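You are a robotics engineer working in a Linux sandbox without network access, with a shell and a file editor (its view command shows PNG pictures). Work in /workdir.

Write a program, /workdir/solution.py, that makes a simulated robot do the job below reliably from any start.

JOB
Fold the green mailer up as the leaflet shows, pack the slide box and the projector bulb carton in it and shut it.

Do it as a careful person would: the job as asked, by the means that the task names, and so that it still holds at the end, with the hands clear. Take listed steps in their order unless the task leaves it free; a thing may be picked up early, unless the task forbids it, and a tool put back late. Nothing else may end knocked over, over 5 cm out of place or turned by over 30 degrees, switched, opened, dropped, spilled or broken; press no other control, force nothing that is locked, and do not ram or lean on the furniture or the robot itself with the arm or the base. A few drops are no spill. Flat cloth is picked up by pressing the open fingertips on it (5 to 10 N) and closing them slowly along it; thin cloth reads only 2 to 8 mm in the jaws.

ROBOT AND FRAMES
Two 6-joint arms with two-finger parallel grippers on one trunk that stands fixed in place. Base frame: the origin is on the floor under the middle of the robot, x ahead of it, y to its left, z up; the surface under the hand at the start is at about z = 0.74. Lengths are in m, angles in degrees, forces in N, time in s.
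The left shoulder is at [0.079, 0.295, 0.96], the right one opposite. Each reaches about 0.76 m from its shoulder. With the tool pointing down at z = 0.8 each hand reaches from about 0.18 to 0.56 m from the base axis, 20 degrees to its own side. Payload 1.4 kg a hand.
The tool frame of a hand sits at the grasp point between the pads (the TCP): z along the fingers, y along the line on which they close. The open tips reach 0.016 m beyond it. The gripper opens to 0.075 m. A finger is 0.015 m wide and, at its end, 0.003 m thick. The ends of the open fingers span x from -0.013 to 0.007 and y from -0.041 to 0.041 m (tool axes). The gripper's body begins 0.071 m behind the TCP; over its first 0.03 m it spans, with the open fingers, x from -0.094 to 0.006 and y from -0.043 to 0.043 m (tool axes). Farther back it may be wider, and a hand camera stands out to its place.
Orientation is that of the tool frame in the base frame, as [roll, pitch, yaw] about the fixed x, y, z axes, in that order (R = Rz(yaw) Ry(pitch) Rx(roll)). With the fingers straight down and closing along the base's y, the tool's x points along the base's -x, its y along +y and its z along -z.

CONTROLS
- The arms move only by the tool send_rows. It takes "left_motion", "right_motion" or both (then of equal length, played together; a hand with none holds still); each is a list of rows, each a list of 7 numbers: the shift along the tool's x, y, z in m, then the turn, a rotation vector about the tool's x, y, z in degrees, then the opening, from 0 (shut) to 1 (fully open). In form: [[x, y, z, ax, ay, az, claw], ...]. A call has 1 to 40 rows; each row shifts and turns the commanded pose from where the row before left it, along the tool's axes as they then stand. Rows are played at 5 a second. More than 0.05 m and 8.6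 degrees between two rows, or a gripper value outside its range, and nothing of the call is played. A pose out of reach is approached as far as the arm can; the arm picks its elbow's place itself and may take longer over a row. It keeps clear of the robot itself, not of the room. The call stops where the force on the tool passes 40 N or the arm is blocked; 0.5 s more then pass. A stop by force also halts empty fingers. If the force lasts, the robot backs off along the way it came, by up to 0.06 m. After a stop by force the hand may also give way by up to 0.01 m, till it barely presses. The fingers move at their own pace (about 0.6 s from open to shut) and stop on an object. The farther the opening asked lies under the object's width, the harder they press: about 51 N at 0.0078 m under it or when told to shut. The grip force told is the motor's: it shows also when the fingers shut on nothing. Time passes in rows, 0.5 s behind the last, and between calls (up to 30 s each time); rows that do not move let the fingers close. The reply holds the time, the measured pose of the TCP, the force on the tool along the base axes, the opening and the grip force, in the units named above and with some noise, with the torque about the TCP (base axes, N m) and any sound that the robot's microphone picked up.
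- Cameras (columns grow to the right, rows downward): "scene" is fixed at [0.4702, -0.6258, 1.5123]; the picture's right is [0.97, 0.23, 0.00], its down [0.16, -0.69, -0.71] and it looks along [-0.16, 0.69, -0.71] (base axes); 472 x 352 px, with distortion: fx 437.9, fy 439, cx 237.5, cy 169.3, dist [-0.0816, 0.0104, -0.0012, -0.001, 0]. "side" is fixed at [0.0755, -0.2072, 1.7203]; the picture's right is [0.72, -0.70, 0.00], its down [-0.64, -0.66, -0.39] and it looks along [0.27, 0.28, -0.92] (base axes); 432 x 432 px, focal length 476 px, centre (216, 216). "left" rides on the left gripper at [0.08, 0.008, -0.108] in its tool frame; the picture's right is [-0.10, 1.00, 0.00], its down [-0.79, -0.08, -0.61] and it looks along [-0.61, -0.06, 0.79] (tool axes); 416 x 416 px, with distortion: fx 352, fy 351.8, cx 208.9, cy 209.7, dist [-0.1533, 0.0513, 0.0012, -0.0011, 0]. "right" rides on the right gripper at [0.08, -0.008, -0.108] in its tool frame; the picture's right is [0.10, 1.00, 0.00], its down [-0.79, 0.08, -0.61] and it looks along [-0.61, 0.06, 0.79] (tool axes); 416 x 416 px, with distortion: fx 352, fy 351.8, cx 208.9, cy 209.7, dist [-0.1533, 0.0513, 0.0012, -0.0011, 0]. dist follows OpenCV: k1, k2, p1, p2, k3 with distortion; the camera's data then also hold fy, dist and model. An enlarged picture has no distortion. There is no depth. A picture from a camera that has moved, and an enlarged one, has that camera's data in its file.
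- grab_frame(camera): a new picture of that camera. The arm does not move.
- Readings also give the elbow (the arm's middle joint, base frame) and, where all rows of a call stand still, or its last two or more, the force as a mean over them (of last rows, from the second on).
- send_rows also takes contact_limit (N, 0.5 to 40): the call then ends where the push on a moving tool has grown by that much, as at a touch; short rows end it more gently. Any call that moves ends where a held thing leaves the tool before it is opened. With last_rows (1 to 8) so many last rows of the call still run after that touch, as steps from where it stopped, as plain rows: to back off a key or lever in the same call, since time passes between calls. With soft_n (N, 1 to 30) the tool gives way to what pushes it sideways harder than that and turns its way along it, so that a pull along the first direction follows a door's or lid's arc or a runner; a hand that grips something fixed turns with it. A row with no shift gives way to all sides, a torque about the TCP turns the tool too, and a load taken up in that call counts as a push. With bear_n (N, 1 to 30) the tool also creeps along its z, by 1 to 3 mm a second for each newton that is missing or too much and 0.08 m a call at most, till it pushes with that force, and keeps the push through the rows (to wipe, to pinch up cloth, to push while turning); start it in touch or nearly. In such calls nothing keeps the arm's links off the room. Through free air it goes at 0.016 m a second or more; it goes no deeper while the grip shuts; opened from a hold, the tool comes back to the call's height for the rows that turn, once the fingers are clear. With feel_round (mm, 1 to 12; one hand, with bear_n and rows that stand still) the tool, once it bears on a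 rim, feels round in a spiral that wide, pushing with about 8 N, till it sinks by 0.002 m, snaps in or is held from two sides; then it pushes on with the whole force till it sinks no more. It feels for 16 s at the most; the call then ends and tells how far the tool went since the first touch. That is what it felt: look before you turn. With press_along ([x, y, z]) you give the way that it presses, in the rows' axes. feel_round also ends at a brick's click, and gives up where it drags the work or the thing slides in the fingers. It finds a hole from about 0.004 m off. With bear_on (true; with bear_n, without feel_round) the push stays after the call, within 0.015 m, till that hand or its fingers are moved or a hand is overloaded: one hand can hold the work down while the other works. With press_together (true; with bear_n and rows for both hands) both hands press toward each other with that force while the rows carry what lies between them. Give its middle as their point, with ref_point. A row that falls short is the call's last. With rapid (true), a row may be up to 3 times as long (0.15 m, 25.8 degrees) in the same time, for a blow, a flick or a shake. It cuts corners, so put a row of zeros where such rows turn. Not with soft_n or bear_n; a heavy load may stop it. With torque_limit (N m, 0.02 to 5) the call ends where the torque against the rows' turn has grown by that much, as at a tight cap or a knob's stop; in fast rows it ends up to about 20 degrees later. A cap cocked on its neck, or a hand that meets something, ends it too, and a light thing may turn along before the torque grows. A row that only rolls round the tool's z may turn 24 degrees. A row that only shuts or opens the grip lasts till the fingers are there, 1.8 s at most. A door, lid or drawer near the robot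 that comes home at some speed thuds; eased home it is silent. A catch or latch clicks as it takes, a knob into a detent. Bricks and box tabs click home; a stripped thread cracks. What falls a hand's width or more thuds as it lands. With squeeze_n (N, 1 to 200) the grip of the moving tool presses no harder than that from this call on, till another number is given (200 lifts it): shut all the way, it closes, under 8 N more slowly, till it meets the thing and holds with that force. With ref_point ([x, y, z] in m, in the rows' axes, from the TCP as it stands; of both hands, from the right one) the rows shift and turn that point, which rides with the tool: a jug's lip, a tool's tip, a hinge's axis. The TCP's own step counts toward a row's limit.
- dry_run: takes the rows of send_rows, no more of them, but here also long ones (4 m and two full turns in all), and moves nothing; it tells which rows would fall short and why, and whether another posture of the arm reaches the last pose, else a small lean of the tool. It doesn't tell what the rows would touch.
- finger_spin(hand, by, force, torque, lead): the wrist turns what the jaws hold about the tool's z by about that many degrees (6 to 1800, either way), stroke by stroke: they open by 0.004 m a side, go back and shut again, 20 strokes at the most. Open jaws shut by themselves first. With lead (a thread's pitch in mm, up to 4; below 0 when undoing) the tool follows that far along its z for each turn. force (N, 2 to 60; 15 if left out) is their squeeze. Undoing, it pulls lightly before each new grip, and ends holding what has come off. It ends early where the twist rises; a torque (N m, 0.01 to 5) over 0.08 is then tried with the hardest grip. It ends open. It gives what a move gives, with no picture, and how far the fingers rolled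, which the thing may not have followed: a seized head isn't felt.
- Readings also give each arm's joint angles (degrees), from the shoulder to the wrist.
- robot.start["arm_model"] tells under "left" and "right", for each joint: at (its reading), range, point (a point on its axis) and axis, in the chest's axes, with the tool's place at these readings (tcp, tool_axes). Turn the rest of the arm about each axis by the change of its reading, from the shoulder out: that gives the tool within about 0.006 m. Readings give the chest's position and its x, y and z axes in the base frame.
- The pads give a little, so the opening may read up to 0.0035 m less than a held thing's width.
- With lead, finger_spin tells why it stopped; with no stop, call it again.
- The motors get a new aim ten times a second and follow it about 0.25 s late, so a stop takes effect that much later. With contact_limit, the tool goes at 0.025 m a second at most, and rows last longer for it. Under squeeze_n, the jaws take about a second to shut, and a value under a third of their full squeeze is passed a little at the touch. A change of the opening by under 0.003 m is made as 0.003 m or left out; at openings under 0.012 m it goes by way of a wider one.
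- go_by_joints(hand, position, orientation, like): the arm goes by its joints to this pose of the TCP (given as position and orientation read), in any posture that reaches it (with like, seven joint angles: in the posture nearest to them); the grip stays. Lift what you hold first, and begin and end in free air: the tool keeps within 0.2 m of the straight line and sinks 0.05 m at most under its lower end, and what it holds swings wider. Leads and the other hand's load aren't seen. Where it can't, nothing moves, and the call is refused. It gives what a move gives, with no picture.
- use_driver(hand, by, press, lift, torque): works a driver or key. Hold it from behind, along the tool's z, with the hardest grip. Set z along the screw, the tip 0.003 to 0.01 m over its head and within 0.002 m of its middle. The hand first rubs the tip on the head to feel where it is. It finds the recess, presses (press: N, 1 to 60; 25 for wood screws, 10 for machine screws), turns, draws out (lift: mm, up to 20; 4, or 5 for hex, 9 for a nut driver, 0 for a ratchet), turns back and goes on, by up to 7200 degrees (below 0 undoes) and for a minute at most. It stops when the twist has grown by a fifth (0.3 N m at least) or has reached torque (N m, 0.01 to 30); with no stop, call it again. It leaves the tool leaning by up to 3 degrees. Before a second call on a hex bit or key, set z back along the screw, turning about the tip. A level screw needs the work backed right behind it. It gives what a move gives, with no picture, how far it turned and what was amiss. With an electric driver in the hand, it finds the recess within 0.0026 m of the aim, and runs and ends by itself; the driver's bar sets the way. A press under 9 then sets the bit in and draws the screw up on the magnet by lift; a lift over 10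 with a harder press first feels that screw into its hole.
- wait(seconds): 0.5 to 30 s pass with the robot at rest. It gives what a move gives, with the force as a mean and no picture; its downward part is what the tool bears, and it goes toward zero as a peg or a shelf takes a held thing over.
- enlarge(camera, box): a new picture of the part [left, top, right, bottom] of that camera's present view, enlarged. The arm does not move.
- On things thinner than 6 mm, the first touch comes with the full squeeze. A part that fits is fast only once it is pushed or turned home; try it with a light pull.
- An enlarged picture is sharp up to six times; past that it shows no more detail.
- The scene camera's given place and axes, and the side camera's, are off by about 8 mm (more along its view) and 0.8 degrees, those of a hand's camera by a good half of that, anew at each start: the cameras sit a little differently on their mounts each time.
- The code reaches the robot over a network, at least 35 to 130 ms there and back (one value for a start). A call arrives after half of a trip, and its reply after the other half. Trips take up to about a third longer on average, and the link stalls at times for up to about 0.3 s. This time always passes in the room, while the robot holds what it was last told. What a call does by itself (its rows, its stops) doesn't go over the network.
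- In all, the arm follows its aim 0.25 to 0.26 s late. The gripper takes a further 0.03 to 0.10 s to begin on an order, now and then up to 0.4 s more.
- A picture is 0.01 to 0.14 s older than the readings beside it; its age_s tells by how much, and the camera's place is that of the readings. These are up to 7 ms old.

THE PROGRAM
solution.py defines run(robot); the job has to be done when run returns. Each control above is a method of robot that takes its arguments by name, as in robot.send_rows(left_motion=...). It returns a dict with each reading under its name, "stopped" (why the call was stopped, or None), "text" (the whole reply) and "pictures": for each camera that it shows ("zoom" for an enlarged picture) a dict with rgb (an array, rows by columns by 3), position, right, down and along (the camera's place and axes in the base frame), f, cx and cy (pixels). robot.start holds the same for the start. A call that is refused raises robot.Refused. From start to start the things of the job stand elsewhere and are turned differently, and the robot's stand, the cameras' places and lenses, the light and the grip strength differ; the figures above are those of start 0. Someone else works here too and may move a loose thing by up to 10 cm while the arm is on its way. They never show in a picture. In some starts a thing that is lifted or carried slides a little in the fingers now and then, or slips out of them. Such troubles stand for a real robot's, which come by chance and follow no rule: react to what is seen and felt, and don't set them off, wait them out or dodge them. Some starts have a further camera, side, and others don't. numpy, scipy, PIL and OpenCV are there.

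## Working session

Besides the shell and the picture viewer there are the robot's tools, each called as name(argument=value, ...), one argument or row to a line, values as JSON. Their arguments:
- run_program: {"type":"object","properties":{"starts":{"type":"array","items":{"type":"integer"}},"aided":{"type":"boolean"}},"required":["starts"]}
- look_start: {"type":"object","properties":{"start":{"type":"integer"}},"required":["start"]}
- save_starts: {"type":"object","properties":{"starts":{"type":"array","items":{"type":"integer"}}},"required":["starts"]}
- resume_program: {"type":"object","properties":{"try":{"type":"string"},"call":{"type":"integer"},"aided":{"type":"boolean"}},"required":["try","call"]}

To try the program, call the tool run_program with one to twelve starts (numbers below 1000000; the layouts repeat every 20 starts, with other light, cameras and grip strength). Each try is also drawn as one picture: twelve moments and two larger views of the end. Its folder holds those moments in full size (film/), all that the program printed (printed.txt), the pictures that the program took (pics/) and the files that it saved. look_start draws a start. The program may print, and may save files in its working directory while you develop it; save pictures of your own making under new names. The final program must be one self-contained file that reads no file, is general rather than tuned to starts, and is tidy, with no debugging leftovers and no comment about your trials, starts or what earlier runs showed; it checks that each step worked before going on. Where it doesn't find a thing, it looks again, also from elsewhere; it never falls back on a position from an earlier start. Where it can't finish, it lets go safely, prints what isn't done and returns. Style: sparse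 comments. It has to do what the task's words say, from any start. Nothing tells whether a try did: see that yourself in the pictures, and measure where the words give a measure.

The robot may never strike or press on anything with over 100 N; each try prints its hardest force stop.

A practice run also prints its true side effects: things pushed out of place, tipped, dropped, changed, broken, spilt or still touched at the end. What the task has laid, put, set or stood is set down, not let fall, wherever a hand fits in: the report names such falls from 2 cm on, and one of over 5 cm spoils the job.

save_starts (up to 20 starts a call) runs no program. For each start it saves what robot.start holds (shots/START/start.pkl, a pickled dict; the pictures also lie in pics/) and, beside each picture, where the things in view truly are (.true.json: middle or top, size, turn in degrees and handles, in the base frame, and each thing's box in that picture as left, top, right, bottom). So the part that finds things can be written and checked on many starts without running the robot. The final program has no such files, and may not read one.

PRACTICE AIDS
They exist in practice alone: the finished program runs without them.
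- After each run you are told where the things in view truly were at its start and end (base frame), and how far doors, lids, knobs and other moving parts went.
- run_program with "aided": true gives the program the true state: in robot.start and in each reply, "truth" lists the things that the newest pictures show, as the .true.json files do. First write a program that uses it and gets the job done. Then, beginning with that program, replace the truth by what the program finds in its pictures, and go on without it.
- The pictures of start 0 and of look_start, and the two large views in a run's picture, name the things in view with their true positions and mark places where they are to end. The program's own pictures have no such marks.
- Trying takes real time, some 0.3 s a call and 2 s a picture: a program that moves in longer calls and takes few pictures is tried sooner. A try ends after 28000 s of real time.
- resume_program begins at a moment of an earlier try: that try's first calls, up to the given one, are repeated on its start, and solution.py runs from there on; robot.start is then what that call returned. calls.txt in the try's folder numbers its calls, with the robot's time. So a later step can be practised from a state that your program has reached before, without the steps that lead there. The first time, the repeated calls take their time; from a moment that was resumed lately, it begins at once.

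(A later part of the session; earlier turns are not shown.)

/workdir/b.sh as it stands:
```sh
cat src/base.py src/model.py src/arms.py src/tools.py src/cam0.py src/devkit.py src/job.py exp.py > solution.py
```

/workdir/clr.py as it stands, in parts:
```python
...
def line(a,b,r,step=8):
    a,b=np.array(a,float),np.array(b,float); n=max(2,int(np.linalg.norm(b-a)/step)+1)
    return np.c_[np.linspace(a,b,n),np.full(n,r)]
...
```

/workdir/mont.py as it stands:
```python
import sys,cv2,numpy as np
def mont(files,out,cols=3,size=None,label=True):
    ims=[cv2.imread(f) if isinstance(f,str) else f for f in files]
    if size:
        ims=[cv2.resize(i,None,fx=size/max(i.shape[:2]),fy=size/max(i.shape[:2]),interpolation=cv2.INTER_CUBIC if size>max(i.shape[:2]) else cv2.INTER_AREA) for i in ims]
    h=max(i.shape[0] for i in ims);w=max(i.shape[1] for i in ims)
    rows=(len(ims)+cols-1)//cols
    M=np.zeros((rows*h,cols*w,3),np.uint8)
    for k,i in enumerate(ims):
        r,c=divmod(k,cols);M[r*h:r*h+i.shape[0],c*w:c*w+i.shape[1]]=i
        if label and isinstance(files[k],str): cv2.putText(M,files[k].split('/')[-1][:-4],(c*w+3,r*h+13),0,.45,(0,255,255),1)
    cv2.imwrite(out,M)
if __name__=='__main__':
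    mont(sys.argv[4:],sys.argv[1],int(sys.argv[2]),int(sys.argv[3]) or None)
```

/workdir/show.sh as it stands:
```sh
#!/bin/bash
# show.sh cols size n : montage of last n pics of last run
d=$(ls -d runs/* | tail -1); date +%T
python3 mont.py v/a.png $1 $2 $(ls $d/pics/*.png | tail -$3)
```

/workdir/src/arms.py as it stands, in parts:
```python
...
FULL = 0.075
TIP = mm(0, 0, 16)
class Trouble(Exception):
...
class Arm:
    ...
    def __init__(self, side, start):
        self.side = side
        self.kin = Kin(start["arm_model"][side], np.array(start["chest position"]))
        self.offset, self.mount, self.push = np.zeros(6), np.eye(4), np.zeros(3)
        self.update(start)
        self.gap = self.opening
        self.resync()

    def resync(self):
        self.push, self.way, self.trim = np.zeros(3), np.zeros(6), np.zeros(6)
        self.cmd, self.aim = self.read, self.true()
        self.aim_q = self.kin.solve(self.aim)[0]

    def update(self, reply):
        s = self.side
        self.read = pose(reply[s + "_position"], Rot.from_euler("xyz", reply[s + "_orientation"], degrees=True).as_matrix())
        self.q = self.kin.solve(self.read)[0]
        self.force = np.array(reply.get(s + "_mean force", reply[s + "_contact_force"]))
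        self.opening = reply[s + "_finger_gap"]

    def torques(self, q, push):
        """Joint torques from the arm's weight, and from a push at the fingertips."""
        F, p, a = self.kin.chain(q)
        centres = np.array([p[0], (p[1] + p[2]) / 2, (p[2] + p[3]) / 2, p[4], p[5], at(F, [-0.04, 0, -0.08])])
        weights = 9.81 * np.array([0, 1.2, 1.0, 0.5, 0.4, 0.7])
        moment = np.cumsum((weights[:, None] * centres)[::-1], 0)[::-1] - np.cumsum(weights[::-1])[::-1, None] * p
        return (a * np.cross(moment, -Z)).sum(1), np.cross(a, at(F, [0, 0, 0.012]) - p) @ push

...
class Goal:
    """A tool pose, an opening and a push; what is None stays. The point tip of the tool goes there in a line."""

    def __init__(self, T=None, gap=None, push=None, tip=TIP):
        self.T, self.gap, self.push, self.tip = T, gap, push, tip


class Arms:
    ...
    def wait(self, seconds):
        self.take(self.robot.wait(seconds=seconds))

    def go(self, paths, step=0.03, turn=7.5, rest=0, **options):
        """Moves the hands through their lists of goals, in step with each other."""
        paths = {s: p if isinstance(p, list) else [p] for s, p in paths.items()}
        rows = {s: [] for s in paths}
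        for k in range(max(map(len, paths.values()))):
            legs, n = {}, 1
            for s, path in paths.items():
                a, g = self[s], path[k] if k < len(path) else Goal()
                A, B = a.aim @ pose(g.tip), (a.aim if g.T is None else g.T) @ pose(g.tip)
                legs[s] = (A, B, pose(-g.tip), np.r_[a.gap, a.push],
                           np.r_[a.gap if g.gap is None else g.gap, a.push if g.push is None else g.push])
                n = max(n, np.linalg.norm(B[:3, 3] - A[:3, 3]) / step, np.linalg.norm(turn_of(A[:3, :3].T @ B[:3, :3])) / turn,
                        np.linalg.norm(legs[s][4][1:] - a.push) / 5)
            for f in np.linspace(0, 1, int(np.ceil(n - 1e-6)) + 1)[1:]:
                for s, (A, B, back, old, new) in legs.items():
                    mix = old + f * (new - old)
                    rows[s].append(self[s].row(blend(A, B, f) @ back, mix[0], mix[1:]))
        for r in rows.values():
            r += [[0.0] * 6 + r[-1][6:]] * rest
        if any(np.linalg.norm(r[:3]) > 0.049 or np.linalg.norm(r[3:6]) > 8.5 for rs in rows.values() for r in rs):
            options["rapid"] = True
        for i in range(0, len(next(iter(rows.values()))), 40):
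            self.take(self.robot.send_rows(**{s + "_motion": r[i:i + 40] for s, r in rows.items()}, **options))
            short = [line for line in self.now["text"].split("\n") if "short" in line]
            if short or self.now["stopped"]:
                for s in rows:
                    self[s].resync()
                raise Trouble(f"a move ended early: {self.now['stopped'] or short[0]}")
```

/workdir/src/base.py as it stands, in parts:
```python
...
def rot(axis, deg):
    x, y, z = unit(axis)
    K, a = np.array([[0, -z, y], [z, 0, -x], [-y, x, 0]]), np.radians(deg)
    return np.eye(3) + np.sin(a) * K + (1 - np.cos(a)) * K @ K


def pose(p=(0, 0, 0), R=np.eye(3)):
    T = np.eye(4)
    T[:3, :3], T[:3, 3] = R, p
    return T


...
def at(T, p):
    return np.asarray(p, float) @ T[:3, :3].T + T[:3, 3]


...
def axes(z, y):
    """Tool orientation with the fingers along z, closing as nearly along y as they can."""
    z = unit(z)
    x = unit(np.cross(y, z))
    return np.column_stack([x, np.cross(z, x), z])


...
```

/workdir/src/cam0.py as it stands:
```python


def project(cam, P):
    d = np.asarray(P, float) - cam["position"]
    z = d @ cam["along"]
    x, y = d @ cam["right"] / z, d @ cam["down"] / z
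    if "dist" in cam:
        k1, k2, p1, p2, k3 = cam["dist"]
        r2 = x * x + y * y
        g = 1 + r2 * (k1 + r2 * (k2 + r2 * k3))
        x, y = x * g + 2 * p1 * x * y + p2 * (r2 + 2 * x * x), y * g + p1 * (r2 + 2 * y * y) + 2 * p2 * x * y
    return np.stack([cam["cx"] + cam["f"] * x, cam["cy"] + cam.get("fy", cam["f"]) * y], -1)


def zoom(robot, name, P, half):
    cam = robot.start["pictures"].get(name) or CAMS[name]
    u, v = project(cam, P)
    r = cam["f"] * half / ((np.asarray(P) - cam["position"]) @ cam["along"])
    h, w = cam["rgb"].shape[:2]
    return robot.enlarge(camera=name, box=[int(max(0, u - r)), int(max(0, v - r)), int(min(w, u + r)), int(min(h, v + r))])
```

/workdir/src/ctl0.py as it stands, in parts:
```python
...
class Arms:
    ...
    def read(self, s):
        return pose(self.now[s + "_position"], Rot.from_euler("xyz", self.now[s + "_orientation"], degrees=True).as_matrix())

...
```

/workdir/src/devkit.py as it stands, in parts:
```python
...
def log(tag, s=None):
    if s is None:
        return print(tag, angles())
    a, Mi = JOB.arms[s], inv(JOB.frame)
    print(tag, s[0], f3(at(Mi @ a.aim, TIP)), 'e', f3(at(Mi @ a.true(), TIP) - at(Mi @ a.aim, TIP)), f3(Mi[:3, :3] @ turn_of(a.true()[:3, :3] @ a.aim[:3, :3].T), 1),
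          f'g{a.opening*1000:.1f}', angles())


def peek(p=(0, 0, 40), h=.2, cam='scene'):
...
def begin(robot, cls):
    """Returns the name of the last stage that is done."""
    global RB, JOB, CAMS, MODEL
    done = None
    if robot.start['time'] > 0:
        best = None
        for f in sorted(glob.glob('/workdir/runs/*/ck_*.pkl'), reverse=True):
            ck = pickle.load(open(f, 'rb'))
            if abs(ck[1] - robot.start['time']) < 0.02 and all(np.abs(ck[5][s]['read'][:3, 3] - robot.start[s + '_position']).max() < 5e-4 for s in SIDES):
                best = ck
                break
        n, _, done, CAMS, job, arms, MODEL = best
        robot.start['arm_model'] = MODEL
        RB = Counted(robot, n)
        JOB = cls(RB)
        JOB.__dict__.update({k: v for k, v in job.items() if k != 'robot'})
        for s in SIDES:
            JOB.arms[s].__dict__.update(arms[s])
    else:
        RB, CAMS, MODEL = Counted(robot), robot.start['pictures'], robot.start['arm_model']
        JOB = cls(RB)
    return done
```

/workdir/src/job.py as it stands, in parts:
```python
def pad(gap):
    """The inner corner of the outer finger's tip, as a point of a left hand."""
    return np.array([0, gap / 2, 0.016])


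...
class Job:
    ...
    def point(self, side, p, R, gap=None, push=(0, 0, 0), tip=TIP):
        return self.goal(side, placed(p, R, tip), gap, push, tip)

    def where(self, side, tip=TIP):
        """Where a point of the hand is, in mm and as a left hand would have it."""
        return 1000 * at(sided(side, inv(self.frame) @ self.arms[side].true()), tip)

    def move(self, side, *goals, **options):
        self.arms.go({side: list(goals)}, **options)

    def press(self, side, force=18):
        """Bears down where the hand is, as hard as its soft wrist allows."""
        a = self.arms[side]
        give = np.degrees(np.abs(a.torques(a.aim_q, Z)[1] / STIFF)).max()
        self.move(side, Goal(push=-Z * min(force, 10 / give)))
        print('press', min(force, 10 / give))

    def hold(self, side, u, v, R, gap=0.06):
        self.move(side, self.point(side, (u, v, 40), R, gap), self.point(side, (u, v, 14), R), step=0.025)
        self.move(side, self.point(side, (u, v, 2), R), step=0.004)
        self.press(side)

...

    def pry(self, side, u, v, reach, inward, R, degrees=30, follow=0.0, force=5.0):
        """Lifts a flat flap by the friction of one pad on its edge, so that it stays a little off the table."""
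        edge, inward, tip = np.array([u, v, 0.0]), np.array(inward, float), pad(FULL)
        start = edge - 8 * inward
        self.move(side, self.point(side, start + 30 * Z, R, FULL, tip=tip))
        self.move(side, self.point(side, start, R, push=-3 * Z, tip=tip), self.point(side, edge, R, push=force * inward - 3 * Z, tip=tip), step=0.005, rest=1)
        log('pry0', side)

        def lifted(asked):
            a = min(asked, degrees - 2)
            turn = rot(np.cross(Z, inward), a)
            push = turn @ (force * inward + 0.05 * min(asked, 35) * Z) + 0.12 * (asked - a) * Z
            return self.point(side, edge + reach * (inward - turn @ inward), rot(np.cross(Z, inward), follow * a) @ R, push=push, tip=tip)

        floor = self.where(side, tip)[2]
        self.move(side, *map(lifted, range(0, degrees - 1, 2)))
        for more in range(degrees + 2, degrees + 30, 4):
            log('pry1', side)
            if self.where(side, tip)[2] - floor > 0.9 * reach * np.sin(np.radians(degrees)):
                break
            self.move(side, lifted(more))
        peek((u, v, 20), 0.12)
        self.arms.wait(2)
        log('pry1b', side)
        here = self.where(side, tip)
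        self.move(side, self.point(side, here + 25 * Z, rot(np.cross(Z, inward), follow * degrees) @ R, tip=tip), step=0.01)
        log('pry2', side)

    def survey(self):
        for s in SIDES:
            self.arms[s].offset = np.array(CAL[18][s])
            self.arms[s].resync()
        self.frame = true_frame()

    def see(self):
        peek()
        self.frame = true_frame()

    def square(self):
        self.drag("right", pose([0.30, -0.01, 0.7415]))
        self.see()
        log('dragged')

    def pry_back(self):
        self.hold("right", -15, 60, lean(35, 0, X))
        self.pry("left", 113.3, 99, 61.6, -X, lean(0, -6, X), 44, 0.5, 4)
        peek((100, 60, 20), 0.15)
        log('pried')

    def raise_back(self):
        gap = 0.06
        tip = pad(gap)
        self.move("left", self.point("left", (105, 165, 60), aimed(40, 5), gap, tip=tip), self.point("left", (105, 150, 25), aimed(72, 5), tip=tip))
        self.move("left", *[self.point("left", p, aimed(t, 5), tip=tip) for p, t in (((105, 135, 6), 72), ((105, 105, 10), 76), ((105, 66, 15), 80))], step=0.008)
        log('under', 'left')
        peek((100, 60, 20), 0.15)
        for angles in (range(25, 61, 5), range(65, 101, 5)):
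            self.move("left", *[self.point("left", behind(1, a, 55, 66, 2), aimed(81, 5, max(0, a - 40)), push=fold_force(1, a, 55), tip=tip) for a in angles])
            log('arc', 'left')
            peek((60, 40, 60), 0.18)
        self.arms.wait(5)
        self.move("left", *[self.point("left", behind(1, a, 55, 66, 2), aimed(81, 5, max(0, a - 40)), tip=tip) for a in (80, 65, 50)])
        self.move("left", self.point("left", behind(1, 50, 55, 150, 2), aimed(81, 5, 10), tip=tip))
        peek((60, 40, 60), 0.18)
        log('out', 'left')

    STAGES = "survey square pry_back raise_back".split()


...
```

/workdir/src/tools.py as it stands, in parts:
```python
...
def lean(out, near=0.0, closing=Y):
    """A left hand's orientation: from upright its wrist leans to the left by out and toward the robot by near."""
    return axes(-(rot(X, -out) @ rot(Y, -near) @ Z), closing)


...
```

resume_program(
  try="031_start18",
  call=9,
  aided=true,
)

```text
start 18: the program ran to its end; ended at 67 s after 30 calls; force stops 0; side effects: ml box is still touched; picture: runs/034_start18/film.png
truly, at the start (base frame, m): green mailer middle [0.336, -0.103, 0.741], turned -91.0 degrees; slide box middle [0.49, 0.253, 0.749], turned -8.0 degrees; green mailer inside top [0.34, -0.103, 0.743], turned -91.0 degrees; projector bulb carton middle [0.543, -0.367, 0.749], turned -74.0 degrees; pump strainer middle [0.375, 0.65, 0.904], turned -90.0 degrees; pump housing middle [0.384, 0.642, 0.869], turned -90.0 degrees; pump gasket middle [0.375, 0.65, 0.841], turned -90.0 degrees; scrap tray middle [0.45, 0.415, 0.754], turned -90.0 degrees; worn impeller middle [0.27, 0.46, 0.753], turned -90.0 degrees; pump motor middle [0.375, 0.65, 0.828], turned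 -90.0 degrees; knurled panel nut middle [0.26, -0.551, 0.755], turned -90.0 degrees; knurled panel nut middle [0.26, -0.609, 0.755], turned -90.0 degrees; cartridge fuse middle [0.321, -0.58, 0.761], turned -90.0 degrees; cartridge fuse middle [0.369, -0.58, 0.761], turned -90.0 degrees; fuse parts board middle [0.35, -0.58, 0.752], turned -90.0 degrees; main plug middle [0.44, -0.58, 0.772], turned -90.0 degrees
truly, at the end (base frame, m): green mailer middle [0.301, -0.018, 0.741], turned -92.0 degrees; slide box middle [0.49, 0.253, 0.749], turned -8.0 degrees; green mailer inside top [0.305, -0.018, 0.743], turned -92.0 degrees; projector bulb carton middle [0.543, -0.367, 0.749], turned -74.0 degrees; green mailer right outer wall middle [0.298, -0.134, 0.742], turned to 0.2 degrees (shut 90.0, open 0.0); green mailer right front ear middle [0.216, -0.118, 0.742], turned to 0.2 degrees (shut 90.0, open 0.0); green mailer right wall top middle [0.296, -0.17, 0.742], turned to -0.0 degrees (shut 90.0, open 0.0); green mailer left back ear middle [0.387, 0.082, 0.742], turned to 1.1 degrees (shut 90.0, open 0.0); green mailer right back ear middle [0.381, -0.123, 0.742], turned to 0.0 degrees (shut 90.0, open 0.0); green mailer front wall middle [0.218, -0.015, 0.742], turned to 0.1 degrees (shut 90.0, open 0.0); green mailer right inner wall middle [0.295, -0.205, 0.742], turned to 0.0 degrees (shut 90.0, open 0.0); green mailer left lid wing middle [0.471, 0.072, 0.742], turned to -0.0 degrees (shut 90.0, open 0.0); green mailer left wall top middle [0.306, 0.134, 0.742], turned to -0.0 degrees (shut 90.0, open 0.0); green mailer back wall middle [0.386, -0.021, 0.742], turned to -0.0 degrees (shut 90.0, open 0.0); green mailer left outer wall middle [0.305,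 0.098, 0.742], turned to -0.0 degrees (shut 90.0, open 0.0); green mailer left inner wall middle [0.308, 0.169, 0.742], turned to 0.0 degrees (shut 90.0, open 0.0)
truly, parts that move: green mailer back wall turns from 90 (shut) to 0 (open) degrees: 0 at the start, 0 to 0 on the way, -0 at the end; green mailer front wall turns from 90 (shut) to 0 (open) degrees: 0.1 at the start, 0.1 to 0.1 on the way, 0.1 at the end; green mailer left outer wall turns from 90 (shut) to 0 (open) degrees: 0 at the start, 0 to 0 on the way, -0 at the end; green mailer right outer wall turns from 90 (shut) to 0 (open) degrees: 0 at the start, 0 to 0.2 on the way, 0.2 at the end; green mailer left back ear turns from 90 (shut) to 0 (open) degrees: 0.1 at the start, 0.1 to 1.1 on the way, 1.1 at the end; green mailer left front ear turns from 90 (shut) to 0 (open) degrees: 0.1 at the start, 0.1 to 0.1 on the way, 0.1 at the end; green mailer right back ear turns from 90 (shut) to 0 (open) degrees: 0 at the start, 0 to 0 on the way, 0 at the end; green mailer right front ear turns from 90 (shut) to 0 (open) degrees: 0 at the start, 0 to 0.2 on the way, 0.2 at the end
press 18
pry0 l [76 99 4] e [-5 -1 1] [-0 1 0] g75.0  | [0.304, -0.02, 0.741] y-4 t0
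pry1 l [61 99 32] e [-32 10 -12] [2 7 0] g75.0 Lbaea=1 | [0.301, -0.018, 0.741] y-2 t0
pry1 l [61 99 32] e [-31 9 -12] [2 7 0] g75.0 Lbaea=1 | [0.301, -0.018, 0.741] y-2 t0
pry1 l [61 99 32] e [-31 10 -11] [2 6 -0] g75.0 Lbaea=1 | [0.301, -0.018, 0.741] y-2 t0
pry1 l [61 99 32] e [-29 9 -10] [2 6 -0] g75.0 Lbaea=1 | [0.301, -0.018, 0.741] y-2 t0
pry1 l [61 99 32] e [-28 9 -9] [2 6 0] g75.0 Lbaea=1 | [0.301, -0.018, 0.741] y-2 t0
pry1 l [61 99 32] e [-27 7 -8] [2 5 0] g75.0 Lbaea=1 | [0.301, -0.018, 0.741] y-2 t0
pry1 l [61 99 32] e [-26 8 -6] [2 5 0] g75.0 Lbaea=1 | [0.301, -0.018, 0.741] y-2 t0
pry1b l [61 99 32] e [-25 8 -6] [2 5 0] g75.0 Lbaea=1 | [0.301, -0.018, 0.741] y-2 t0
pry2 l [37 107 47] e [-2 -0 1] [-0 -0 -0] g75.0 Lbaea=1 | [0.301, -0.018, 0.741] y-2 t0
pried Lbaea=1 | [0.301, -0.018, 0.741] y-2 t0
== pry_back done at call 27, t=43
under l [105 61 45] e [0 -1 1] [-0 0 0] g60.0 Lbaea=1 | [0.301, -0.018, 0.741] y-2 t0
arc l [71 61 74] e [-6 -1 3] [-1 0 -1] g60.0 Lbaea=1 | [0.301, -0.018, 0.741] y-2 t0
arc l [18 61 69] e [-13 -1 4] [-1 3 -2] g60.0 Lbaea=1 | [0.301, -0.018, 0.741] y-2 t0
out l [84 145 70] e [-3 1 -2] [0 0 -0] g60.0 Lbaea=1 | [0.301, -0.018, 0.741] y-2 t0
== raise_back done at call 39, t=66
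```

```bash
cd /workdir; python3 - <<'E'
s=open('src/job.py').read()
s=s.replace('''        log('pry0', side)
''','''        peek((u, v, 20), 0.08)
        log('pry0', side)
''')
s=s.replace('''        self.move(side, *map(lifted, range(0, degrees - 1, 2)))
''','''        for k in range(0, 12, 4):
            self.move(side, *map(lifted, range(k, k + 4, 2)))
            peek((u, v, 20), 0.08)
            log('pry', side)
        raise Trouble('x')
        self.move(side, *map(lifted, range(0, degrees - 1, 2)))
''')
s=s.replace('''        self.pry("left", 113.3''','''        self.see()
        log('held', 'right')
        self.pry("left", 113.3''')
open('src/job.py','w').write(s)
E
sh b.sh
```

```text
(no output)
```

resume_program(
  try="031_start18",
  call=9,
  aided=true,
)

```text
start 18: the program ran to its end; ended at 31 s after 14 calls; force stops 0; side effects: ml box is still touched; ml box left back ear is still touched; picture: runs/035_start18/film.png
truly, at the start (base frame, m): green mailer middle [0.336, -0.103, 0.741], turned -91.0 degrees; slide box middle [0.49, 0.253, 0.749], turned -8.0 degrees; green mailer inside top [0.34, -0.103, 0.743], turned -91.0 degrees; projector bulb carton middle [0.543, -0.367, 0.749], turned -74.0 degrees; pump strainer middle [0.375, 0.65, 0.904], turned -90.0 degrees; pump housing middle [0.384, 0.642, 0.869], turned -90.0 degrees; pump gasket middle [0.375, 0.65, 0.841], turned -90.0 degrees; scrap tray middle [0.45, 0.415, 0.754], turned -90.0 degrees; worn impeller middle [0.27, 0.46, 0.753], turned -90.0 degrees; pump motor middle [0.375, 0.65, 0.828], turned -90.0 degrees; knurled panel nut middle [0.26, -0.551, 0.755], turned -90.0 degrees; knurled panel nut middle [0.26, -0.609, 0.755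], turned -90.0 degrees; cartridge fuse middle [0.321, -0.58, 0.761], turned -90.0 degrees; cartridge fuse middle [0.369, -0.58, 0.761], turned -90.0 degrees; fuse parts board middle [0.35, -0.58, 0.752], turned -90.0 degrees; main plug middle [0.44, -0.58, 0.772], turned -90.0 degrees
truly, at the end (base frame, m): green mailer middle [0.302, -0.018, 0.742], turned -92.0 degrees; slide box middle [0.49, 0.253, 0.749], turned -8.0 degrees; green mailer inside top [0.306, -0.018, 0.743], turned -92.0 degrees; projector bulb carton middle [0.543, -0.367, 0.749], turned -74.0 degrees; green mailer left back ear middle [0.388, 0.081, 0.745], turned to 2.4 degrees (shut 90.0, open 0.0); green mailer right outer wall middle [0.298, -0.134, 0.742], turned to 0.1 degrees (shut 90.0, open 0.0); green mailer right front ear middle [0.216, -0.118, 0.742], turned to 0.1 degrees (shut 90.0, open 0.0); green mailer right wall top middle [0.296, -0.17, 0.742], turned to -0.0 degrees (shut 90.0, open 0.0); green mailer left outer wall middle [0.306, 0.098, 0.742], turned to 0.0 degrees (shut 90.0, open 0.0); green mailer left lid wing middle [0.471, 0.071, 0.75], turned to -0.1 degrees (shut 90.0, open 0.0); green mailer left wall top middle [0.308, 0.134, 0.742], turned to 0.0 degrees (shut 90.0, open 0.0); green mailer back wall middle [0.386, -0.021, 0.744], turned to 4.1 degrees (shut 90.0, open 0.0); green mailer right back ear middle [0.38, -0.124, 0.744], turned to 0.0 degrees (shut 90.0, open 0.0); green mailer front wall middle [0.218, -0.015, 0.742], turned to 0.1 degrees (shut 90.0, open 0.0); green mailer right inner wall middle [0.295, -0.205, 0.742], turned to 0.1 degrees (shut 90.0, open 0.0); green mailer left inner wall middle [0.309, 0.168, 0.742], turned to 0.0 degrees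 (shut 90.0, open 0.0)
truly, parts that move: green mailer back wall turns from 90 (shut) to 0 (open) degrees: 0 at the start, 0 to 4.1 on the way, 4.1 at the end; green mailer front wall turns from 90 (shut) to 0 (open) degrees: 0.1 at the start, 0.1 to 0.1 on the way, 0.1 at the end; green mailer left outer wall turns from 90 (shut) to 0 (open) degrees: 0 at the start, 0 to 0 on the way, 0 at the end; green mailer right outer wall turns from 90 (shut) to 0 (open) degrees: 0 at the start, 0 to 0.1 on the way, 0.1 at the end; green mailer left back ear turns from 90 (shut) to 0 (open) degrees: 0.1 at the start, 0.1 to 2.4 on the way, 2.4 at the end; green mailer left front ear turns from 90 (shut) to 0 (open) degrees: 0.1 at the start, 0.1 to 0.1 on the way, 0.1 at the end; green mailer right back ear turns from 90 (shut) to 0 (open) degrees: 0 at the start, 0 to 0 on the way, 0 at the end; green mailer right front ear turns from 90 (shut) to 0 (open) degrees: 0 at the start, 0 to 0.1 on the way, 0.1 at the end
press 18
held r [-15 -60 2] e [3 1 3] [0 -0 -0] g59.0  | [0.305, -0.02, 0.741] y-4 t0
pry0 l [76 99 4] e [-4 -1 0] [-0 1 0] g75.0  | [0.305, -0.02, 0.741] y-4 t0
pry l [76 99 5] e [-5 -0 -1] [-0 1 0] g75.0  | [0.304, -0.02, 0.741] y-4 t0
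pry l [76 99 8] e [-7 2 -3] [0 2 0] g75.0 ba=1 Lbaea=1 | [0.303, -0.019, 0.741] y-3 t0
pry l [75 99 11] e [-10 4 -4] [1 2 0] g75.0 ba=4 Lbaea=2 | [0.302, -0.018, 0.742] y-2 t0
TROUBLE x
end ba=4 Lbaea=2 | [0.302, -0.018, 0.742] y-2 t0
```

```bash
cd /workdir; ./show.sh 3 400 6
```

```text
22:24:18
```

View /workdir/v/a.png

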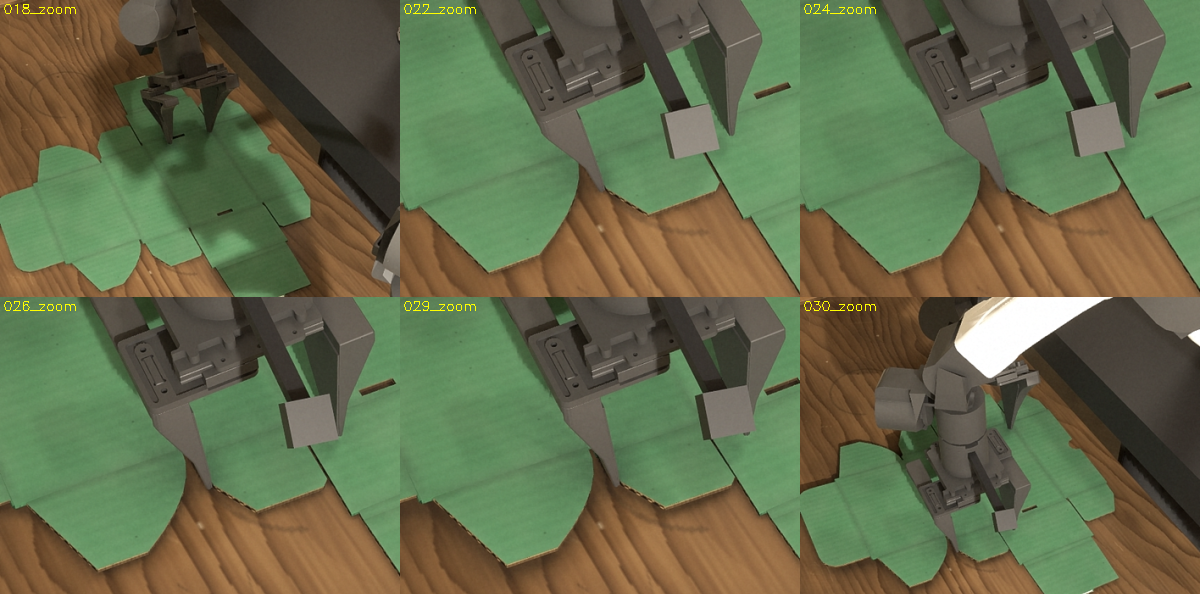

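```bash
cd /workdir; python3 - <<'E'
s=open('src/job.py').read()
a=s.index("    def pry(self"); b=s.index("    def survey")
s=s[:a]+'''    def pry(self, side, u, v, reach, inward, R, degrees=30, follow=0.0, force=5.0):
        """Lifts a flat flap by the friction of one pad on its edge, so that it stays a little off the table."""
        edge, inward, tip = np.array([u, v, 0.0]), np.array(inward, float), pad(FULL)
        start, axis = edge - 8 * inward, np.cross(Z, inward)
        self.move(side, self.point(side, start + 30 * Z, R, FULL, tip=tip))
        self.move(side, self.point(side, start, R, push=-3 * Z, tip=tip), self.point(side, edge, R, push=force * inward - 3 * Z, tip=tip), step=0.005, rest=1)
        log('pry0', side)
        floor, give, angle = self.where(side, tip)[2], 0.0, 0.0
        for asked in range(0, degrees + 40, 5):
            turn = rot(axis, angle)
            hinge = edge + (reach + give) * inward
            push = turn @ (force * inward + 0.07 * (asked - angle + min(angle, 25)) * Z)
            self.move(side, self.point(side, hinge - reach * turn @ inward + floor * Z, rot(axis, follow * angle) @ R, push=push, tip=tip))
            here = self.where(side, tip)
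            angle = np.degrees(np.arcsin(np.clip((here[2] - floor) / reach, 0, 0.9)))
            give = (here - edge) @ inward - reach * (1 - np.cos(np.radians(angle)))
            peek((u, v, 20), 0.1)
            log(f'pry {asked} {angle:.0f} {give:.0f}', side)
            if angle > degrees or give > 20:
                break
        self.arms.wait(2)
        self.move(side, self.point(side, self.where(side, tip) + 25 * Z, rot(axis, follow * angle) @ R, tip=tip), step=0.01)
        log('pry2', side)

'''+s[b:]
s=s.replace('self.hold("right", -15, 60, lean(35, 0, X))','self.hold("right", -15, 45, lean(35, 0, X))').replace("44, 0.5, 4)","40, 0.5, 5)")
s=s.replace('pry_back raise_back".split()','pry_back".split()')
open('src/job.py','w').write(s)
E
sh b.sh
```

```text
(no output)
```

resume_program(
  try="031_start18",
  call=9,
  aided=true,
)

```text
start 18: the program ran to its end; ended at 41 s after 28 calls; force stops 0; side effects: ml box is still touched; picture: runs/036_start18/film.png
truly, at the start (base frame, m): green mailer middle [0.336, -0.103, 0.741], turned -91.0 degrees; slide box middle [0.49, 0.253, 0.749], turned -8.0 degrees; green mailer inside top [0.34, -0.103, 0.743], turned -91.0 degrees; projector bulb carton middle [0.543, -0.367, 0.749], turned -74.0 degrees; pump strainer middle [0.375, 0.65, 0.904], turned -90.0 degrees; pump housing middle [0.384, 0.642, 0.869], turned -90.0 degrees; pump gasket middle [0.375, 0.65, 0.841], turned -90.0 degrees; scrap tray middle [0.45, 0.415, 0.754], turned -90.0 degrees; worn impeller middle [0.27, 0.46, 0.753], turned -90.0 degrees; pump motor middle [0.375, 0.65, 0.828], turned -90.0 degrees; knurled panel nut middle [0.26, -0.551, 0.755], turned -90.0 degrees; knurled panel nut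 middle [0.26, -0.609, 0.755], turned -90.0 degrees; cartridge fuse middle [0.321, -0.58, 0.761], turned -90.0 degrees; cartridge fuse middle [0.369, -0.58, 0.761], turned -90.0 degrees; fuse parts board middle [0.35, -0.58, 0.752], turned -90.0 degrees; main plug middle [0.44, -0.58, 0.772], turned -90.0 degrees
truly, at the end (base frame, m): green mailer middle [0.297, -0.017, 0.741], turned -89.0 degrees; slide box middle [0.49, 0.253, 0.749], turned -8.0 degrees; green mailer inside top [0.301, -0.017, 0.743], turned -89.0 degrees; projector bulb carton middle [0.543, -0.367, 0.749], turned -74.0 degrees; green mailer left back ear middle [0.378, 0.087, 0.742], turned to 0.9 degrees (shut 90.0, open 0.0); green mailer right outer wall middle [0.299, -0.133, 0.742], turned to 0.0 degrees (shut 90.0, open 0.0); green mailer right front ear middle [0.216, -0.121, 0.742], turned to 0.0 degrees (shut 90.0, open 0.0); green mailer front wall middle [0.213, -0.019, 0.742], turned to 0.1 degrees (shut 90.0, open 0.0); green mailer left outer wall middle [0.295, 0.099, 0.741], turned to -0.0 degrees (shut 90.0, open 0.0); green mailer right wall top middle [0.299, -0.169, 0.742], turned to -0.0 degrees (shut 90.0, open 0.0); green mailer left lid wing middle [0.461, 0.081, 0.742], turned to 0.0 degrees (shut 90.0, open 0.0); green mailer left wall top middle [0.294, 0.135, 0.742], turned to 0.0 degrees (shut 90.0, open 0.0); green mailer right back ear middle [0.381, -0.118, 0.742], turned to 0.0 degrees (shut 90.0, open 0.0); green mailer back wall middle [0.381, -0.016, 0.742], turned to 0.0 degrees (shut 90.0, open 0.0); green mailer left inner wall middle [0.294, 0.17, 0.742], turned to 0.0 degrees (shut 90.0, open 0.0); green mailer right inner wall middle [0.3, -0.204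, 0.742], turned to 0.0 degrees (shut 90.0, open 0.0)
truly, parts that move: green mailer back wall turns from 90 (shut) to 0 (open) degrees: 0 at the start, 0 to 5.6 on the way, 0 at the end; green mailer front wall turns from 90 (shut) to 0 (open) degrees: 0.1 at the start, 0.1 to 0.1 on the way, 0.1 at the end; green mailer left outer wall turns from 90 (shut) to 0 (open) degrees: 0 at the start, 0 to 0 on the way, -0 at the end; green mailer right outer wall turns from 90 (shut) to 0 (open) degrees: 0 at the start, 0 to 0 on the way, 0 at the end; green mailer left back ear turns from 90 (shut) to 0 (open) degrees: 0.1 at the start, 0.1 to 3.9 on the way, 0.9 at the end; green mailer left front ear turns from 90 (shut) to 0 (open) degrees: 0.1 at the start, 0.1 to 0.1 on the way, 0.1 at the end; green mailer right back ear turns from 90 (shut) to 0 (open) degrees: 0 at the start, 0 to 0 on the way, 0 at the end; green mailer right front ear turns from 90 (shut) to 0 (open) degrees: 0 at the start, 0 to 0 on the way, 0 at the end
press 18
held r [-15 -45 2] e [2 -0 2] [-0 -0 -0] g58.8  | [0.305, -0.02, 0.741] y-4 t0
pry0 l [76 99 4] e [-5 -2 1] [-1 1 0] g75.0  | [0.305, -0.02, 0.741] y-4 t0
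pry 0 0 6 l [76 99 4] e [-5 -1 1] [-0 1 0] g75.0  | [0.304, -0.02, 0.741] y-4 t0
pry 5 1 7 l [70 99 4] e [-1 0 1] [-0 0 0] g75.0 Lbaea=1 | [0.303, -0.019, 0.741] y-3 t0
pry 10 1 8 l [69 99 4] e [-2 1 1] [0 1 0] g75.0 Lbaea=1 | [0.303, -0.019, 0.741] y-3 t0
pry 15 1 10 l [68 99 5] e [-1 2 1] [0 1 1] g75.0 ba=1 Lbaea=1 | [0.302, -0.019, 0.741] y-3 t0
pry 20 2 11 l [66 99 5] e [-1 3 1] [1 0 0] g75.0 ba=1 Lbaea=2 | [0.302, -0.018, 0.741] y-2 t0
pry 25 3 12 l [65 99 5] e [-2 4 1] [1 0 0] g75.0 ba=2 Lbaea=2 | [0.301, -0.018, 0.741] y-2 t0
pry 30 4 14 l [64 99 6] e [-2 5 1] [1 1 1] g75.0 ba=3 Lbaea=2 | [0.3, -0.018, 0.741] y-1 t0
pry 35 5 17 l [62 99 7] e [-3 7 2] [1 1 1] g75.0 ba=4 Lbaea=3 | [0.299, -0.017, 0.741] y0 t0
pry 40 7 20 l [59 99 8] e [-4 9 3] [2 1 1] g75.0 ba=6 Lbaea=4 | [0.297, -0.017, 0.741] y1 t0
pry2 l [55 108 34] e [1 2 1] [1 -0 -0] g75.0 Lbaea=1 | [0.297, -0.017, 0.741] y1 t0
pried Lbaea=1 | [0.297, -0.017, 0.741] y1 t0
== pry_back done at call 37, t=41
```

```bash
cd /workdir; python3 - <<'E'
s=open('src/arms.py').read()
s=s.replace('''        self.offset, self.mount, self.push = np.zeros(6), np.eye(4), np.zeros(3)''','''        self.offset, self.mount = np.zeros(6), np.eye(4)''')
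s=s.replace("self.push, self.way, self.trim = np.zeros(3), np.zeros(6), np.zeros(6)","self.push, self.way, self.trim = np.zeros((3, 6))")
s=s.replace('''and from a push at the fingertips."""''','''and from a push: a force and a torque at the TCP."""''')
s=s.replace("np.cross(a, at(F, [0, 0, 0.012]) - p) @ push","np.cross(a, F[:3, 3] - p) @ push[:3] + a @ push[3:]")
s=s.replace('''The point tip of the tool goes there in a line."""''','''The tool's point tip goes there in a line, and bears the push."""''')
s=s.replace('''                legs[s] = (A, B, pose(-g.tip), np.r_[a.gap, a.push],
                           np.r_[a.gap if g.gap is None else g.gap, a.push if g.push is None else g.push])''','''                push = a.push if g.push is None else np.r_[g.push, np.cross(B[:3, :3] @ g.tip, g.push)]
                legs[s] = (A, B, pose(-g.tip), np.r_[a.gap, a.push], np.r_[a.gap if g.gap is None else g.gap, push])''')
s=s.replace("np.linalg.norm(legs[s][4][1:] - a.push) / 5","np.linalg.norm(push - a.push) / 5")
open('src/arms.py','w').write(s)
s=open('src/devkit.py').read()
s=s.replace('''            JOB.arms[s].__dict__.update(arms[s])
''','''            JOB.arms[s].__dict__.update(arms[s])
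            JOB.arms[s].push = np.r_[JOB.arms[s].push, 0, 0, 0][:6]
''')
open('src/devkit.py','w').write(s)
s=open('src/job.py').read()
s=s.replace("a.torques(a.aim_q, Z)[1]","a.torques(a.aim_q, np.r_[Z, np.cross(a.aim[:3, :3] @ TIP, Z)])[1]")
a=s.index("    def pry(self"); b=s.index("    def survey")
s=s[:a]+'''    def pry(self, side, u, v, inward, degrees, margin=7):
        """Lifts a flat flap. One fingertip stands beyond its crease, the other pad grips its edge, and the hand rocks over."""
        edge, inward = np.array([u, v, 0.0]), np.array(inward, float)
        axis = np.cross(Z, inward)
        R = rot(axis, -4) @ axes(-Z, -inward)
        start = edge - margin * inward - 1.5 * Z
        self.move(side, self.point(side, start + 30 * Z, R, FULL, tip=pad(FULL)), self.point(side, start + 10 * Z, R, tip=pad(FULL)))
        self.move(side, self.point(side, start, R, tip=pad(FULL)), step=0.004)
        self.move(side, Goal(push=-14 * Z, tip=pad(-0.01)))
        log('pry0', side)
        peek((u, v, 20), 0.1)
        gap = FULL - margin / 1000
        heel = pad(-gap)
        foot = start + 75 * inward + 3 * Z

        def rocked(a):
            return self.point(side, foot, rot(axis, a) @ axes(-Z, -inward), 0.04, -14 * Z, heel)

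        self.move(side, Goal(gap=0.04), rest=3, squeeze_n=6)
        log('pry1', side)
        self.move(side, rocked(-4), rocked(0), turn=0.4)
        peek((u, v, 20), 0.1)
        log('pry2', side)
        for a in range(8, degrees + 1, 8):
            self.move(side, rocked(a), turn=3)
            peek((u, v, 20), 0.1)
            log(f'pry {a}', side)
        self.arms.wait(2)
        self.move(side, Goal(gap=self.arms[side].opening + 0.005, push=np.zeros(3)), Goal(self.arms[side].aim @ pose(-0.04 * Z)), squeeze_n=200)
        log('pry3', side)

'''+s[b:]
a=s.index("    def pry_back"); b=s.index("    def raise_back")
s=s[:a]+'''    def pry_back(self):
        self.move("right", self.point("right", (0, 200, 100), lean(20, 0, X)))
        self.pry("left", 113.3, 100, -X, 40)
        peek((100, 60, 20), 0.15)
        log('pried')

'''+s[b:]
open('src/job.py','w').write(s)
E
sh b.sh
```

```text
(no output)
```

resume_program(
  try="031_start18",
  call=9,
  aided=true,
)

```text
start 18: the program ran to its end; ended at 43 s after 22 calls; force stops 0; side effects: none; picture: runs/037_start18/film.png
truly, at the start (base frame, m): green mailer middle [0.336, -0.103, 0.741], turned -91.0 degrees; slide box middle [0.49, 0.253, 0.749], turned -8.0 degrees; green mailer inside top [0.34, -0.103, 0.743], turned -91.0 degrees; projector bulb carton middle [0.543, -0.367, 0.749], turned -74.0 degrees; pump strainer middle [0.375, 0.65, 0.904], turned -90.0 degrees; pump housing middle [0.384, 0.642, 0.869], turned -90.0 degrees; pump gasket middle [0.375, 0.65, 0.841], turned -90.0 degrees; scrap tray middle [0.45, 0.415, 0.754], turned -90.0 degrees; worn impeller middle [0.27, 0.46, 0.753], turned -90.0 degrees; pump motor middle [0.375, 0.65, 0.828],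 turned -90.0 degrees; knurled panel nut middle [0.26, -0.551, 0.755], turned -90.0 degrees; knurled panel nut middle [0.26, -0.609, 0.755], turned -90.0 degrees; cartridge fuse middle [0.321, -0.58, 0.761], turned -90.0 degrees; cartridge fuse middle [0.369, -0.58, 0.761], turned -90.0 degrees; fuse parts board middle [0.35, -0.58, 0.752], turned -90.0 degrees; main plug middle [0.44, -0.58, 0.772], turned -90.0 degrees
truly, at the end (base frame, m): green mailer middle [0.288, -0.022, 0.742], turned -92.0 degrees; slide box middle [0.49, 0.253, 0.749], turned -8.0 degrees; green mailer inside top [0.292, -0.022, 0.743], turned -92.0 degrees; projector bulb carton middle [0.543, -0.367, 0.749], turned -74.0 degrees; green mailer left back ear middle [0.374, 0.078, 0.741], turned to 0.0 degrees (shut 90.0, open 0.0); green mailer left outer wall middle [0.291, 0.094, 0.742], turned to 0.0 degrees (shut 90.0, open 0.0); green mailer left wall top middle [0.292, 0.13, 0.742], turned to 0.0 degrees (shut 90.0, open 0.0); green mailer right inner wall middle [0.283, -0.209, 0.742], turned to 0.1 degrees (shut 90.0, open 0.0); green mailer back wall middle [0.372, -0.024, 0.742], turned to 0.0 degrees (shut 90.0, open 0.0); green mailer left lid wing middle [0.457, 0.069, 0.742], turned to 0.1 degrees (shut 90.0, open 0.0); green mailer left inner wall middle [0.293, 0.165, 0.742], turned to 0.0 degrees (shut 90.0, open 0.0); green mailer right wall top middle [0.284, -0.174, 0.742], turned to -0.0 degrees (shut 90.0, open 0.0); green mailer right outer wall middle [0.285, -0.138, 0.742], turned to -0.0 degrees (shut 90.0, open 0.0); green mailer lid middle [0.455, -0.027, 0.742], turned to 0.0 degrees (shut 90.0, open 0.0); green mailer left front ear middle [0.209, 0.083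, 0.742], turned to 0.1 degrees (shut 90.0, open 0.0); green mailer right back ear middle [0.368, -0.127, 0.742], turned to 0.0 degrees (shut 90.0, open 0.0)
truly, parts that move: green mailer back wall turns from 90 (shut) to 0 (open) degrees: 0 at the start, 0 to 0 on the way, 0 at the end; green mailer front wall turns from 90 (shut) to 0 (open) degrees: 0.1 at the start, 0.1 to 0.1 on the way, 0.1 at the end; green mailer left outer wall turns from 90 (shut) to 0 (open) degrees: 0 at the start, 0 to 0 on the way, 0 at the end; green mailer right outer wall turns from 90 (shut) to 0 (open) degrees: 0 at the start, 0 to 0 on the way, -0 at the end; green mailer left back ear turns from 90 (shut) to 0 (open) degrees: 0.1 at the start, -0 to 0.1 on the way, 0 at the end; green mailer left front ear turns from 90 (shut) to 0 (open) degrees: 0.1 at the start, 0.1 to 0.1 on the way, 0.1 at the end; green mailer right back ear turns from 90 (shut) to 0 (open) degrees: 0 at the start, 0 to 0 on the way, 0 at the end; green mailer right front ear turns from 90 (shut) to 0 (open) degrees: 0 at the start, 0 to 0 on the way, 0 at the end
pry0 l [83 100 1] e [0 -1 2] [-0 -0 0] g74.7  | [0.305, -0.02, 0.742] y-4 t0
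pry1 l [83 100 1] e [13 -3 -0] [-0 -3 -0] g41.1  | [0.302, -0.021, 0.742] y-4 t0
pry2 l [79 100 1] e [17 -4 2] [-1 -4 -0] g41.0  | [0.302, -0.021, 0.742] y-4 t0
pry 8 l [79 100 6] e [17 -4 0] [-1 -3 -0] g40.8  | [0.302, -0.021, 0.742] y-4 t0
pry 16 l [78 100 11] e [16 -5 -0] [-1 -3 -0] g40.6  | [0.302, -0.021, 0.742] y-4 t0
pry 24 l [76 100 15] e [10 -6 -2] [-2 -2 0] g40.6  | [0.297, -0.022, 0.742] y-3 t0
pry 32 l [74 100 20] e [4 -6 -4] [-2 -1 -0] g40.5  | [0.292, -0.022, 0.742] y-2 t0
pry 40 l [71 100 23] e [1 -6 -5] [-2 1 -0] g40.4  | [0.288, -0.022, 0.742] y-2 t0
pry3 l [46 100 54] e [1 -1 1] [-0 -0 -0] g45.9  | [0.288, -0.022, 0.742] y-2 t0
pried  | [0.288, -0.022, 0.742] y-2 t0
== pry_back done at call 31, t=43
```

```bash
cd /workdir; python3 - <<'E'
s=open('src/job.py').read()
s=s.replace("R = rot(axis, -4) @ axes(-Z, -inward)","R = rot(axis, -2.5) @ axes(-Z, -inward)")
s=s.replace("self.move(side, Goal(push=-14 * Z, tip=pad(-0.01)))","self.move(side, Goal(push=-18 * Z, tip=pad(-0.048)))")
s=s.replace("0.04, -14 * Z, heel)","0.055, -16 * Z, heel)").replace("Goal(gap=0.04), rest=3, squeeze_n=6","Goal(gap=0.055), rest=3, squeeze_n=4")
s=s.replace("rocked(-4), rocked(0), turn=0.4)","rocked(-2.5), rocked(0), turn=0.4)")
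open('src/job.py','w').write(s)
E
sh b.sh
```

```text
(no output)
```

resume_program(
  try="031_start18",
  call=9,
  aided=true,
)

```text
start 18: the program ran to its end; ended at 45 s after 22 calls; force stops 0; side effects: none; picture: runs/038_start18/film.png
truly, at the start (base frame, m): green mailer middle [0.336, -0.103, 0.741], turned -91.0 degrees; slide box middle [0.49, 0.253, 0.749], turned -8.0 degrees; green mailer inside top [0.34, -0.103, 0.743], turned -91.0 degrees; projector bulb carton middle [0.543, -0.367, 0.749], turned -74.0 degrees; pump strainer middle [0.375, 0.65, 0.904], turned -90.0 degrees; pump housing middle [0.384, 0.642, 0.869], turned -90.0 degrees; pump gasket middle [0.375, 0.65, 0.841], turned -90.0 degrees; scrap tray middle [0.45, 0.415, 0.754], turned -90.0 degrees; worn impeller middle [0.27, 0.46, 0.753], turned -90.0 degrees; pump motor middle [0.375, 0.65, 0.828], turned -90.0 degrees; knurled panel nut middle [0.26, -0.551, 0.755], turned -90.0 degrees; knurled panel nut middle [0.26, -0.609, 0.755], turned -90.0 degrees; cartridge fuse middle [0.321, -0.58, 0.761], turned -90.0 degrees; cartridge fuse middle [0.369, -0.58, 0.761], turned -90.0 degrees; fuse parts board middle [0.35, -0.58, 0.752], turned -90.0 degrees; main plug middle [0.44, -0.58, 0.772], turned -90.0 degrees
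truly, at the end (base frame, m): green mailer middle [0.303, -0.021, 0.742], turned -94.0 degrees; slide box middle [0.49, 0.253, 0.749], turned -8.0 degrees; green mailer inside top [0.307, -0.021, 0.743], turned -94.0 degrees; projector bulb carton middle [0.543, -0.367, 0.749], turned -74.0 degrees; green mailer left back ear middle [0.392, 0.077, 0.741], turned to -0.0 degrees (shut 90.0, open 0.0); green mailer left outer wall middle [0.31, 0.095, 0.742], turned to 0.1 degrees (shut 90.0, open 0.0); green mailer left wall top middle [0.312, 0.131, 0.742], turned to 0.0 degrees (shut 90.0, open 0.0); green mailer left inner wall middle [0.315, 0.166, 0.742], turned to 0.0 degrees (shut 90.0, open 0.0); green mailer right inner wall middle [0.291, -0.207, 0.742], turned to 0.0 degrees (shut 90.0, open 0.0); green mailer back wall middle [0.387, -0.026, 0.742], turned to 0.0 degrees (shut 90.0, open 0.0); green mailer right wall top middle [0.293, -0.172, 0.742], turned to -0.0 degrees (shut 90.0, open 0.0); green mailer left lid wing middle [0.475, 0.064, 0.742], turned to -0.1 degrees (shut 90.0, open 0.0); green mailer left front ear middle [0.227, 0.087, 0.742], turned to 0.1 degrees (shut 90.0, open 0.0); green mailer right outer wall middle [0.295, -0.136, 0.742], turned to -0.0 degrees (shut 90.0, open 0.0); green mailer lid middle [0.469, -0.031, 0.742], turned to 0.3 degrees (shut 90.0, open 0.0); green mailer front wall middle [0.219, -0.015, 0.742], turned to 0.1 degrees (shut 90.0, open 0.0)
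truly, parts that move: green mailer back wall turns from 90 (shut) to 0 (open) degrees: 0 at the start, 0 to 0.1 on the way, 0 at the end; green mailer front wall turns from 90 (shut) to 0 (open) degrees: 0.1 at the start, 0.1 to 0.1 on the way, 0.1 at the end; green mailer left outer wall turns from 90 (shut) to 0 (open) degrees: 0 at the start, 0 to 0.2 on the way, 0.1 at the end; green mailer right outer wall turns from 90 (shut) to 0 (open) degrees: 0 at the start, 0 to 0 on the way, -0 at the end; green mailer left back ear turns from 90 (shut) to 0 (open) degrees: 0.1 at the start, -0.1 to 0.2 on the way, -0 at the end; green mailer left front ear turns from 90 (shut) to 0 (open) degrees: 0.1 at the start, 0.1 to 0.1 on the way, 0.1 at the end; green mailer right back ear turns from 90 (shut) to 0 (open) degrees: 0 at the start, 0 to 0 on the way, 0 at the end; green mailer right front ear turns from 90 (shut) to 0 (open) degrees: 0 at the start, 0 to 0 on the way, 0 at the end
pry0 l [83 100 0] e [2 -2 1] [0 -1 0] g74.5  | [0.305, -0.02, 0.742] y-4 t0
pry1 l [83 100 0] e [9 -3 1] [0 -3 0] g59.0  | [0.304, -0.02, 0.742] y-4 t0
pry2 l [79 100 1] e [9 -4 1] [-1 -2 -0] g54.6  | [0.304, -0.02, 0.742] y-4 t0
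pry 8 l [79 100 6] e [9 -5 1] [-1 -2 -0] g54.5  | [0.304, -0.02, 0.742] y-4 t0
pry 16 l [78 100 11] e [9 -6 1] [-1 -2 0] g54.2  | [0.304, -0.02, 0.742] y-4 t0
pry 24 l [76 100 15] e [9 -7 1] [-2 -2 -0] g54.0  | [0.304, -0.02, 0.742] y-4 t0
pry 32 l [74 100 20] e [8 -7 -0] [-2 -1 -0] g53.9  | [0.304, -0.02, 0.742] y-4 t0
pry 40 l [71 100 23] e [7 -8 -2] [-3 -0 -0] g53.8  | [0.303, -0.02, 0.742] y-4 t0
pry3 l [46 100 54] e [-0 -0 2] [0 -0 -0] g59.5  | [0.303, -0.021, 0.742] y-4 t0
pried  | [0.303, -0.021, 0.742] y-4 t0
== pry_back done at call 31, t=45
```

```bash
cd /workdir; d=$(ls -d runs/* | tail -1); python3 mont.py v/a.png 3 440 $(ls $d/pics/*.png | sed -n '1p;2p;6p')
```

```text
(no output)
```

View /workdir/v/a.png

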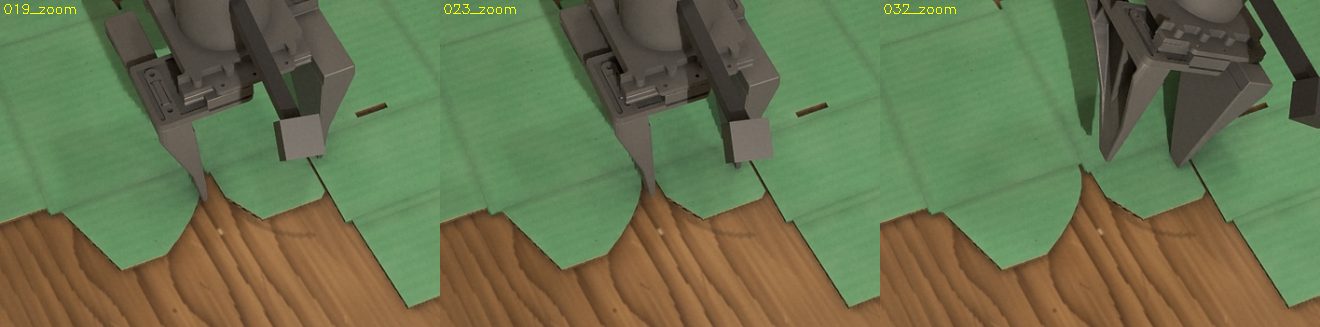

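```bash
cd /workdir; sed -i 's/self.pry("left", 113.3, 100, -X, 40)/self.pry("left", 113, 107, -X, 40, 4)/' src/job.py; sh b.sh
```

```text
(no output)
```

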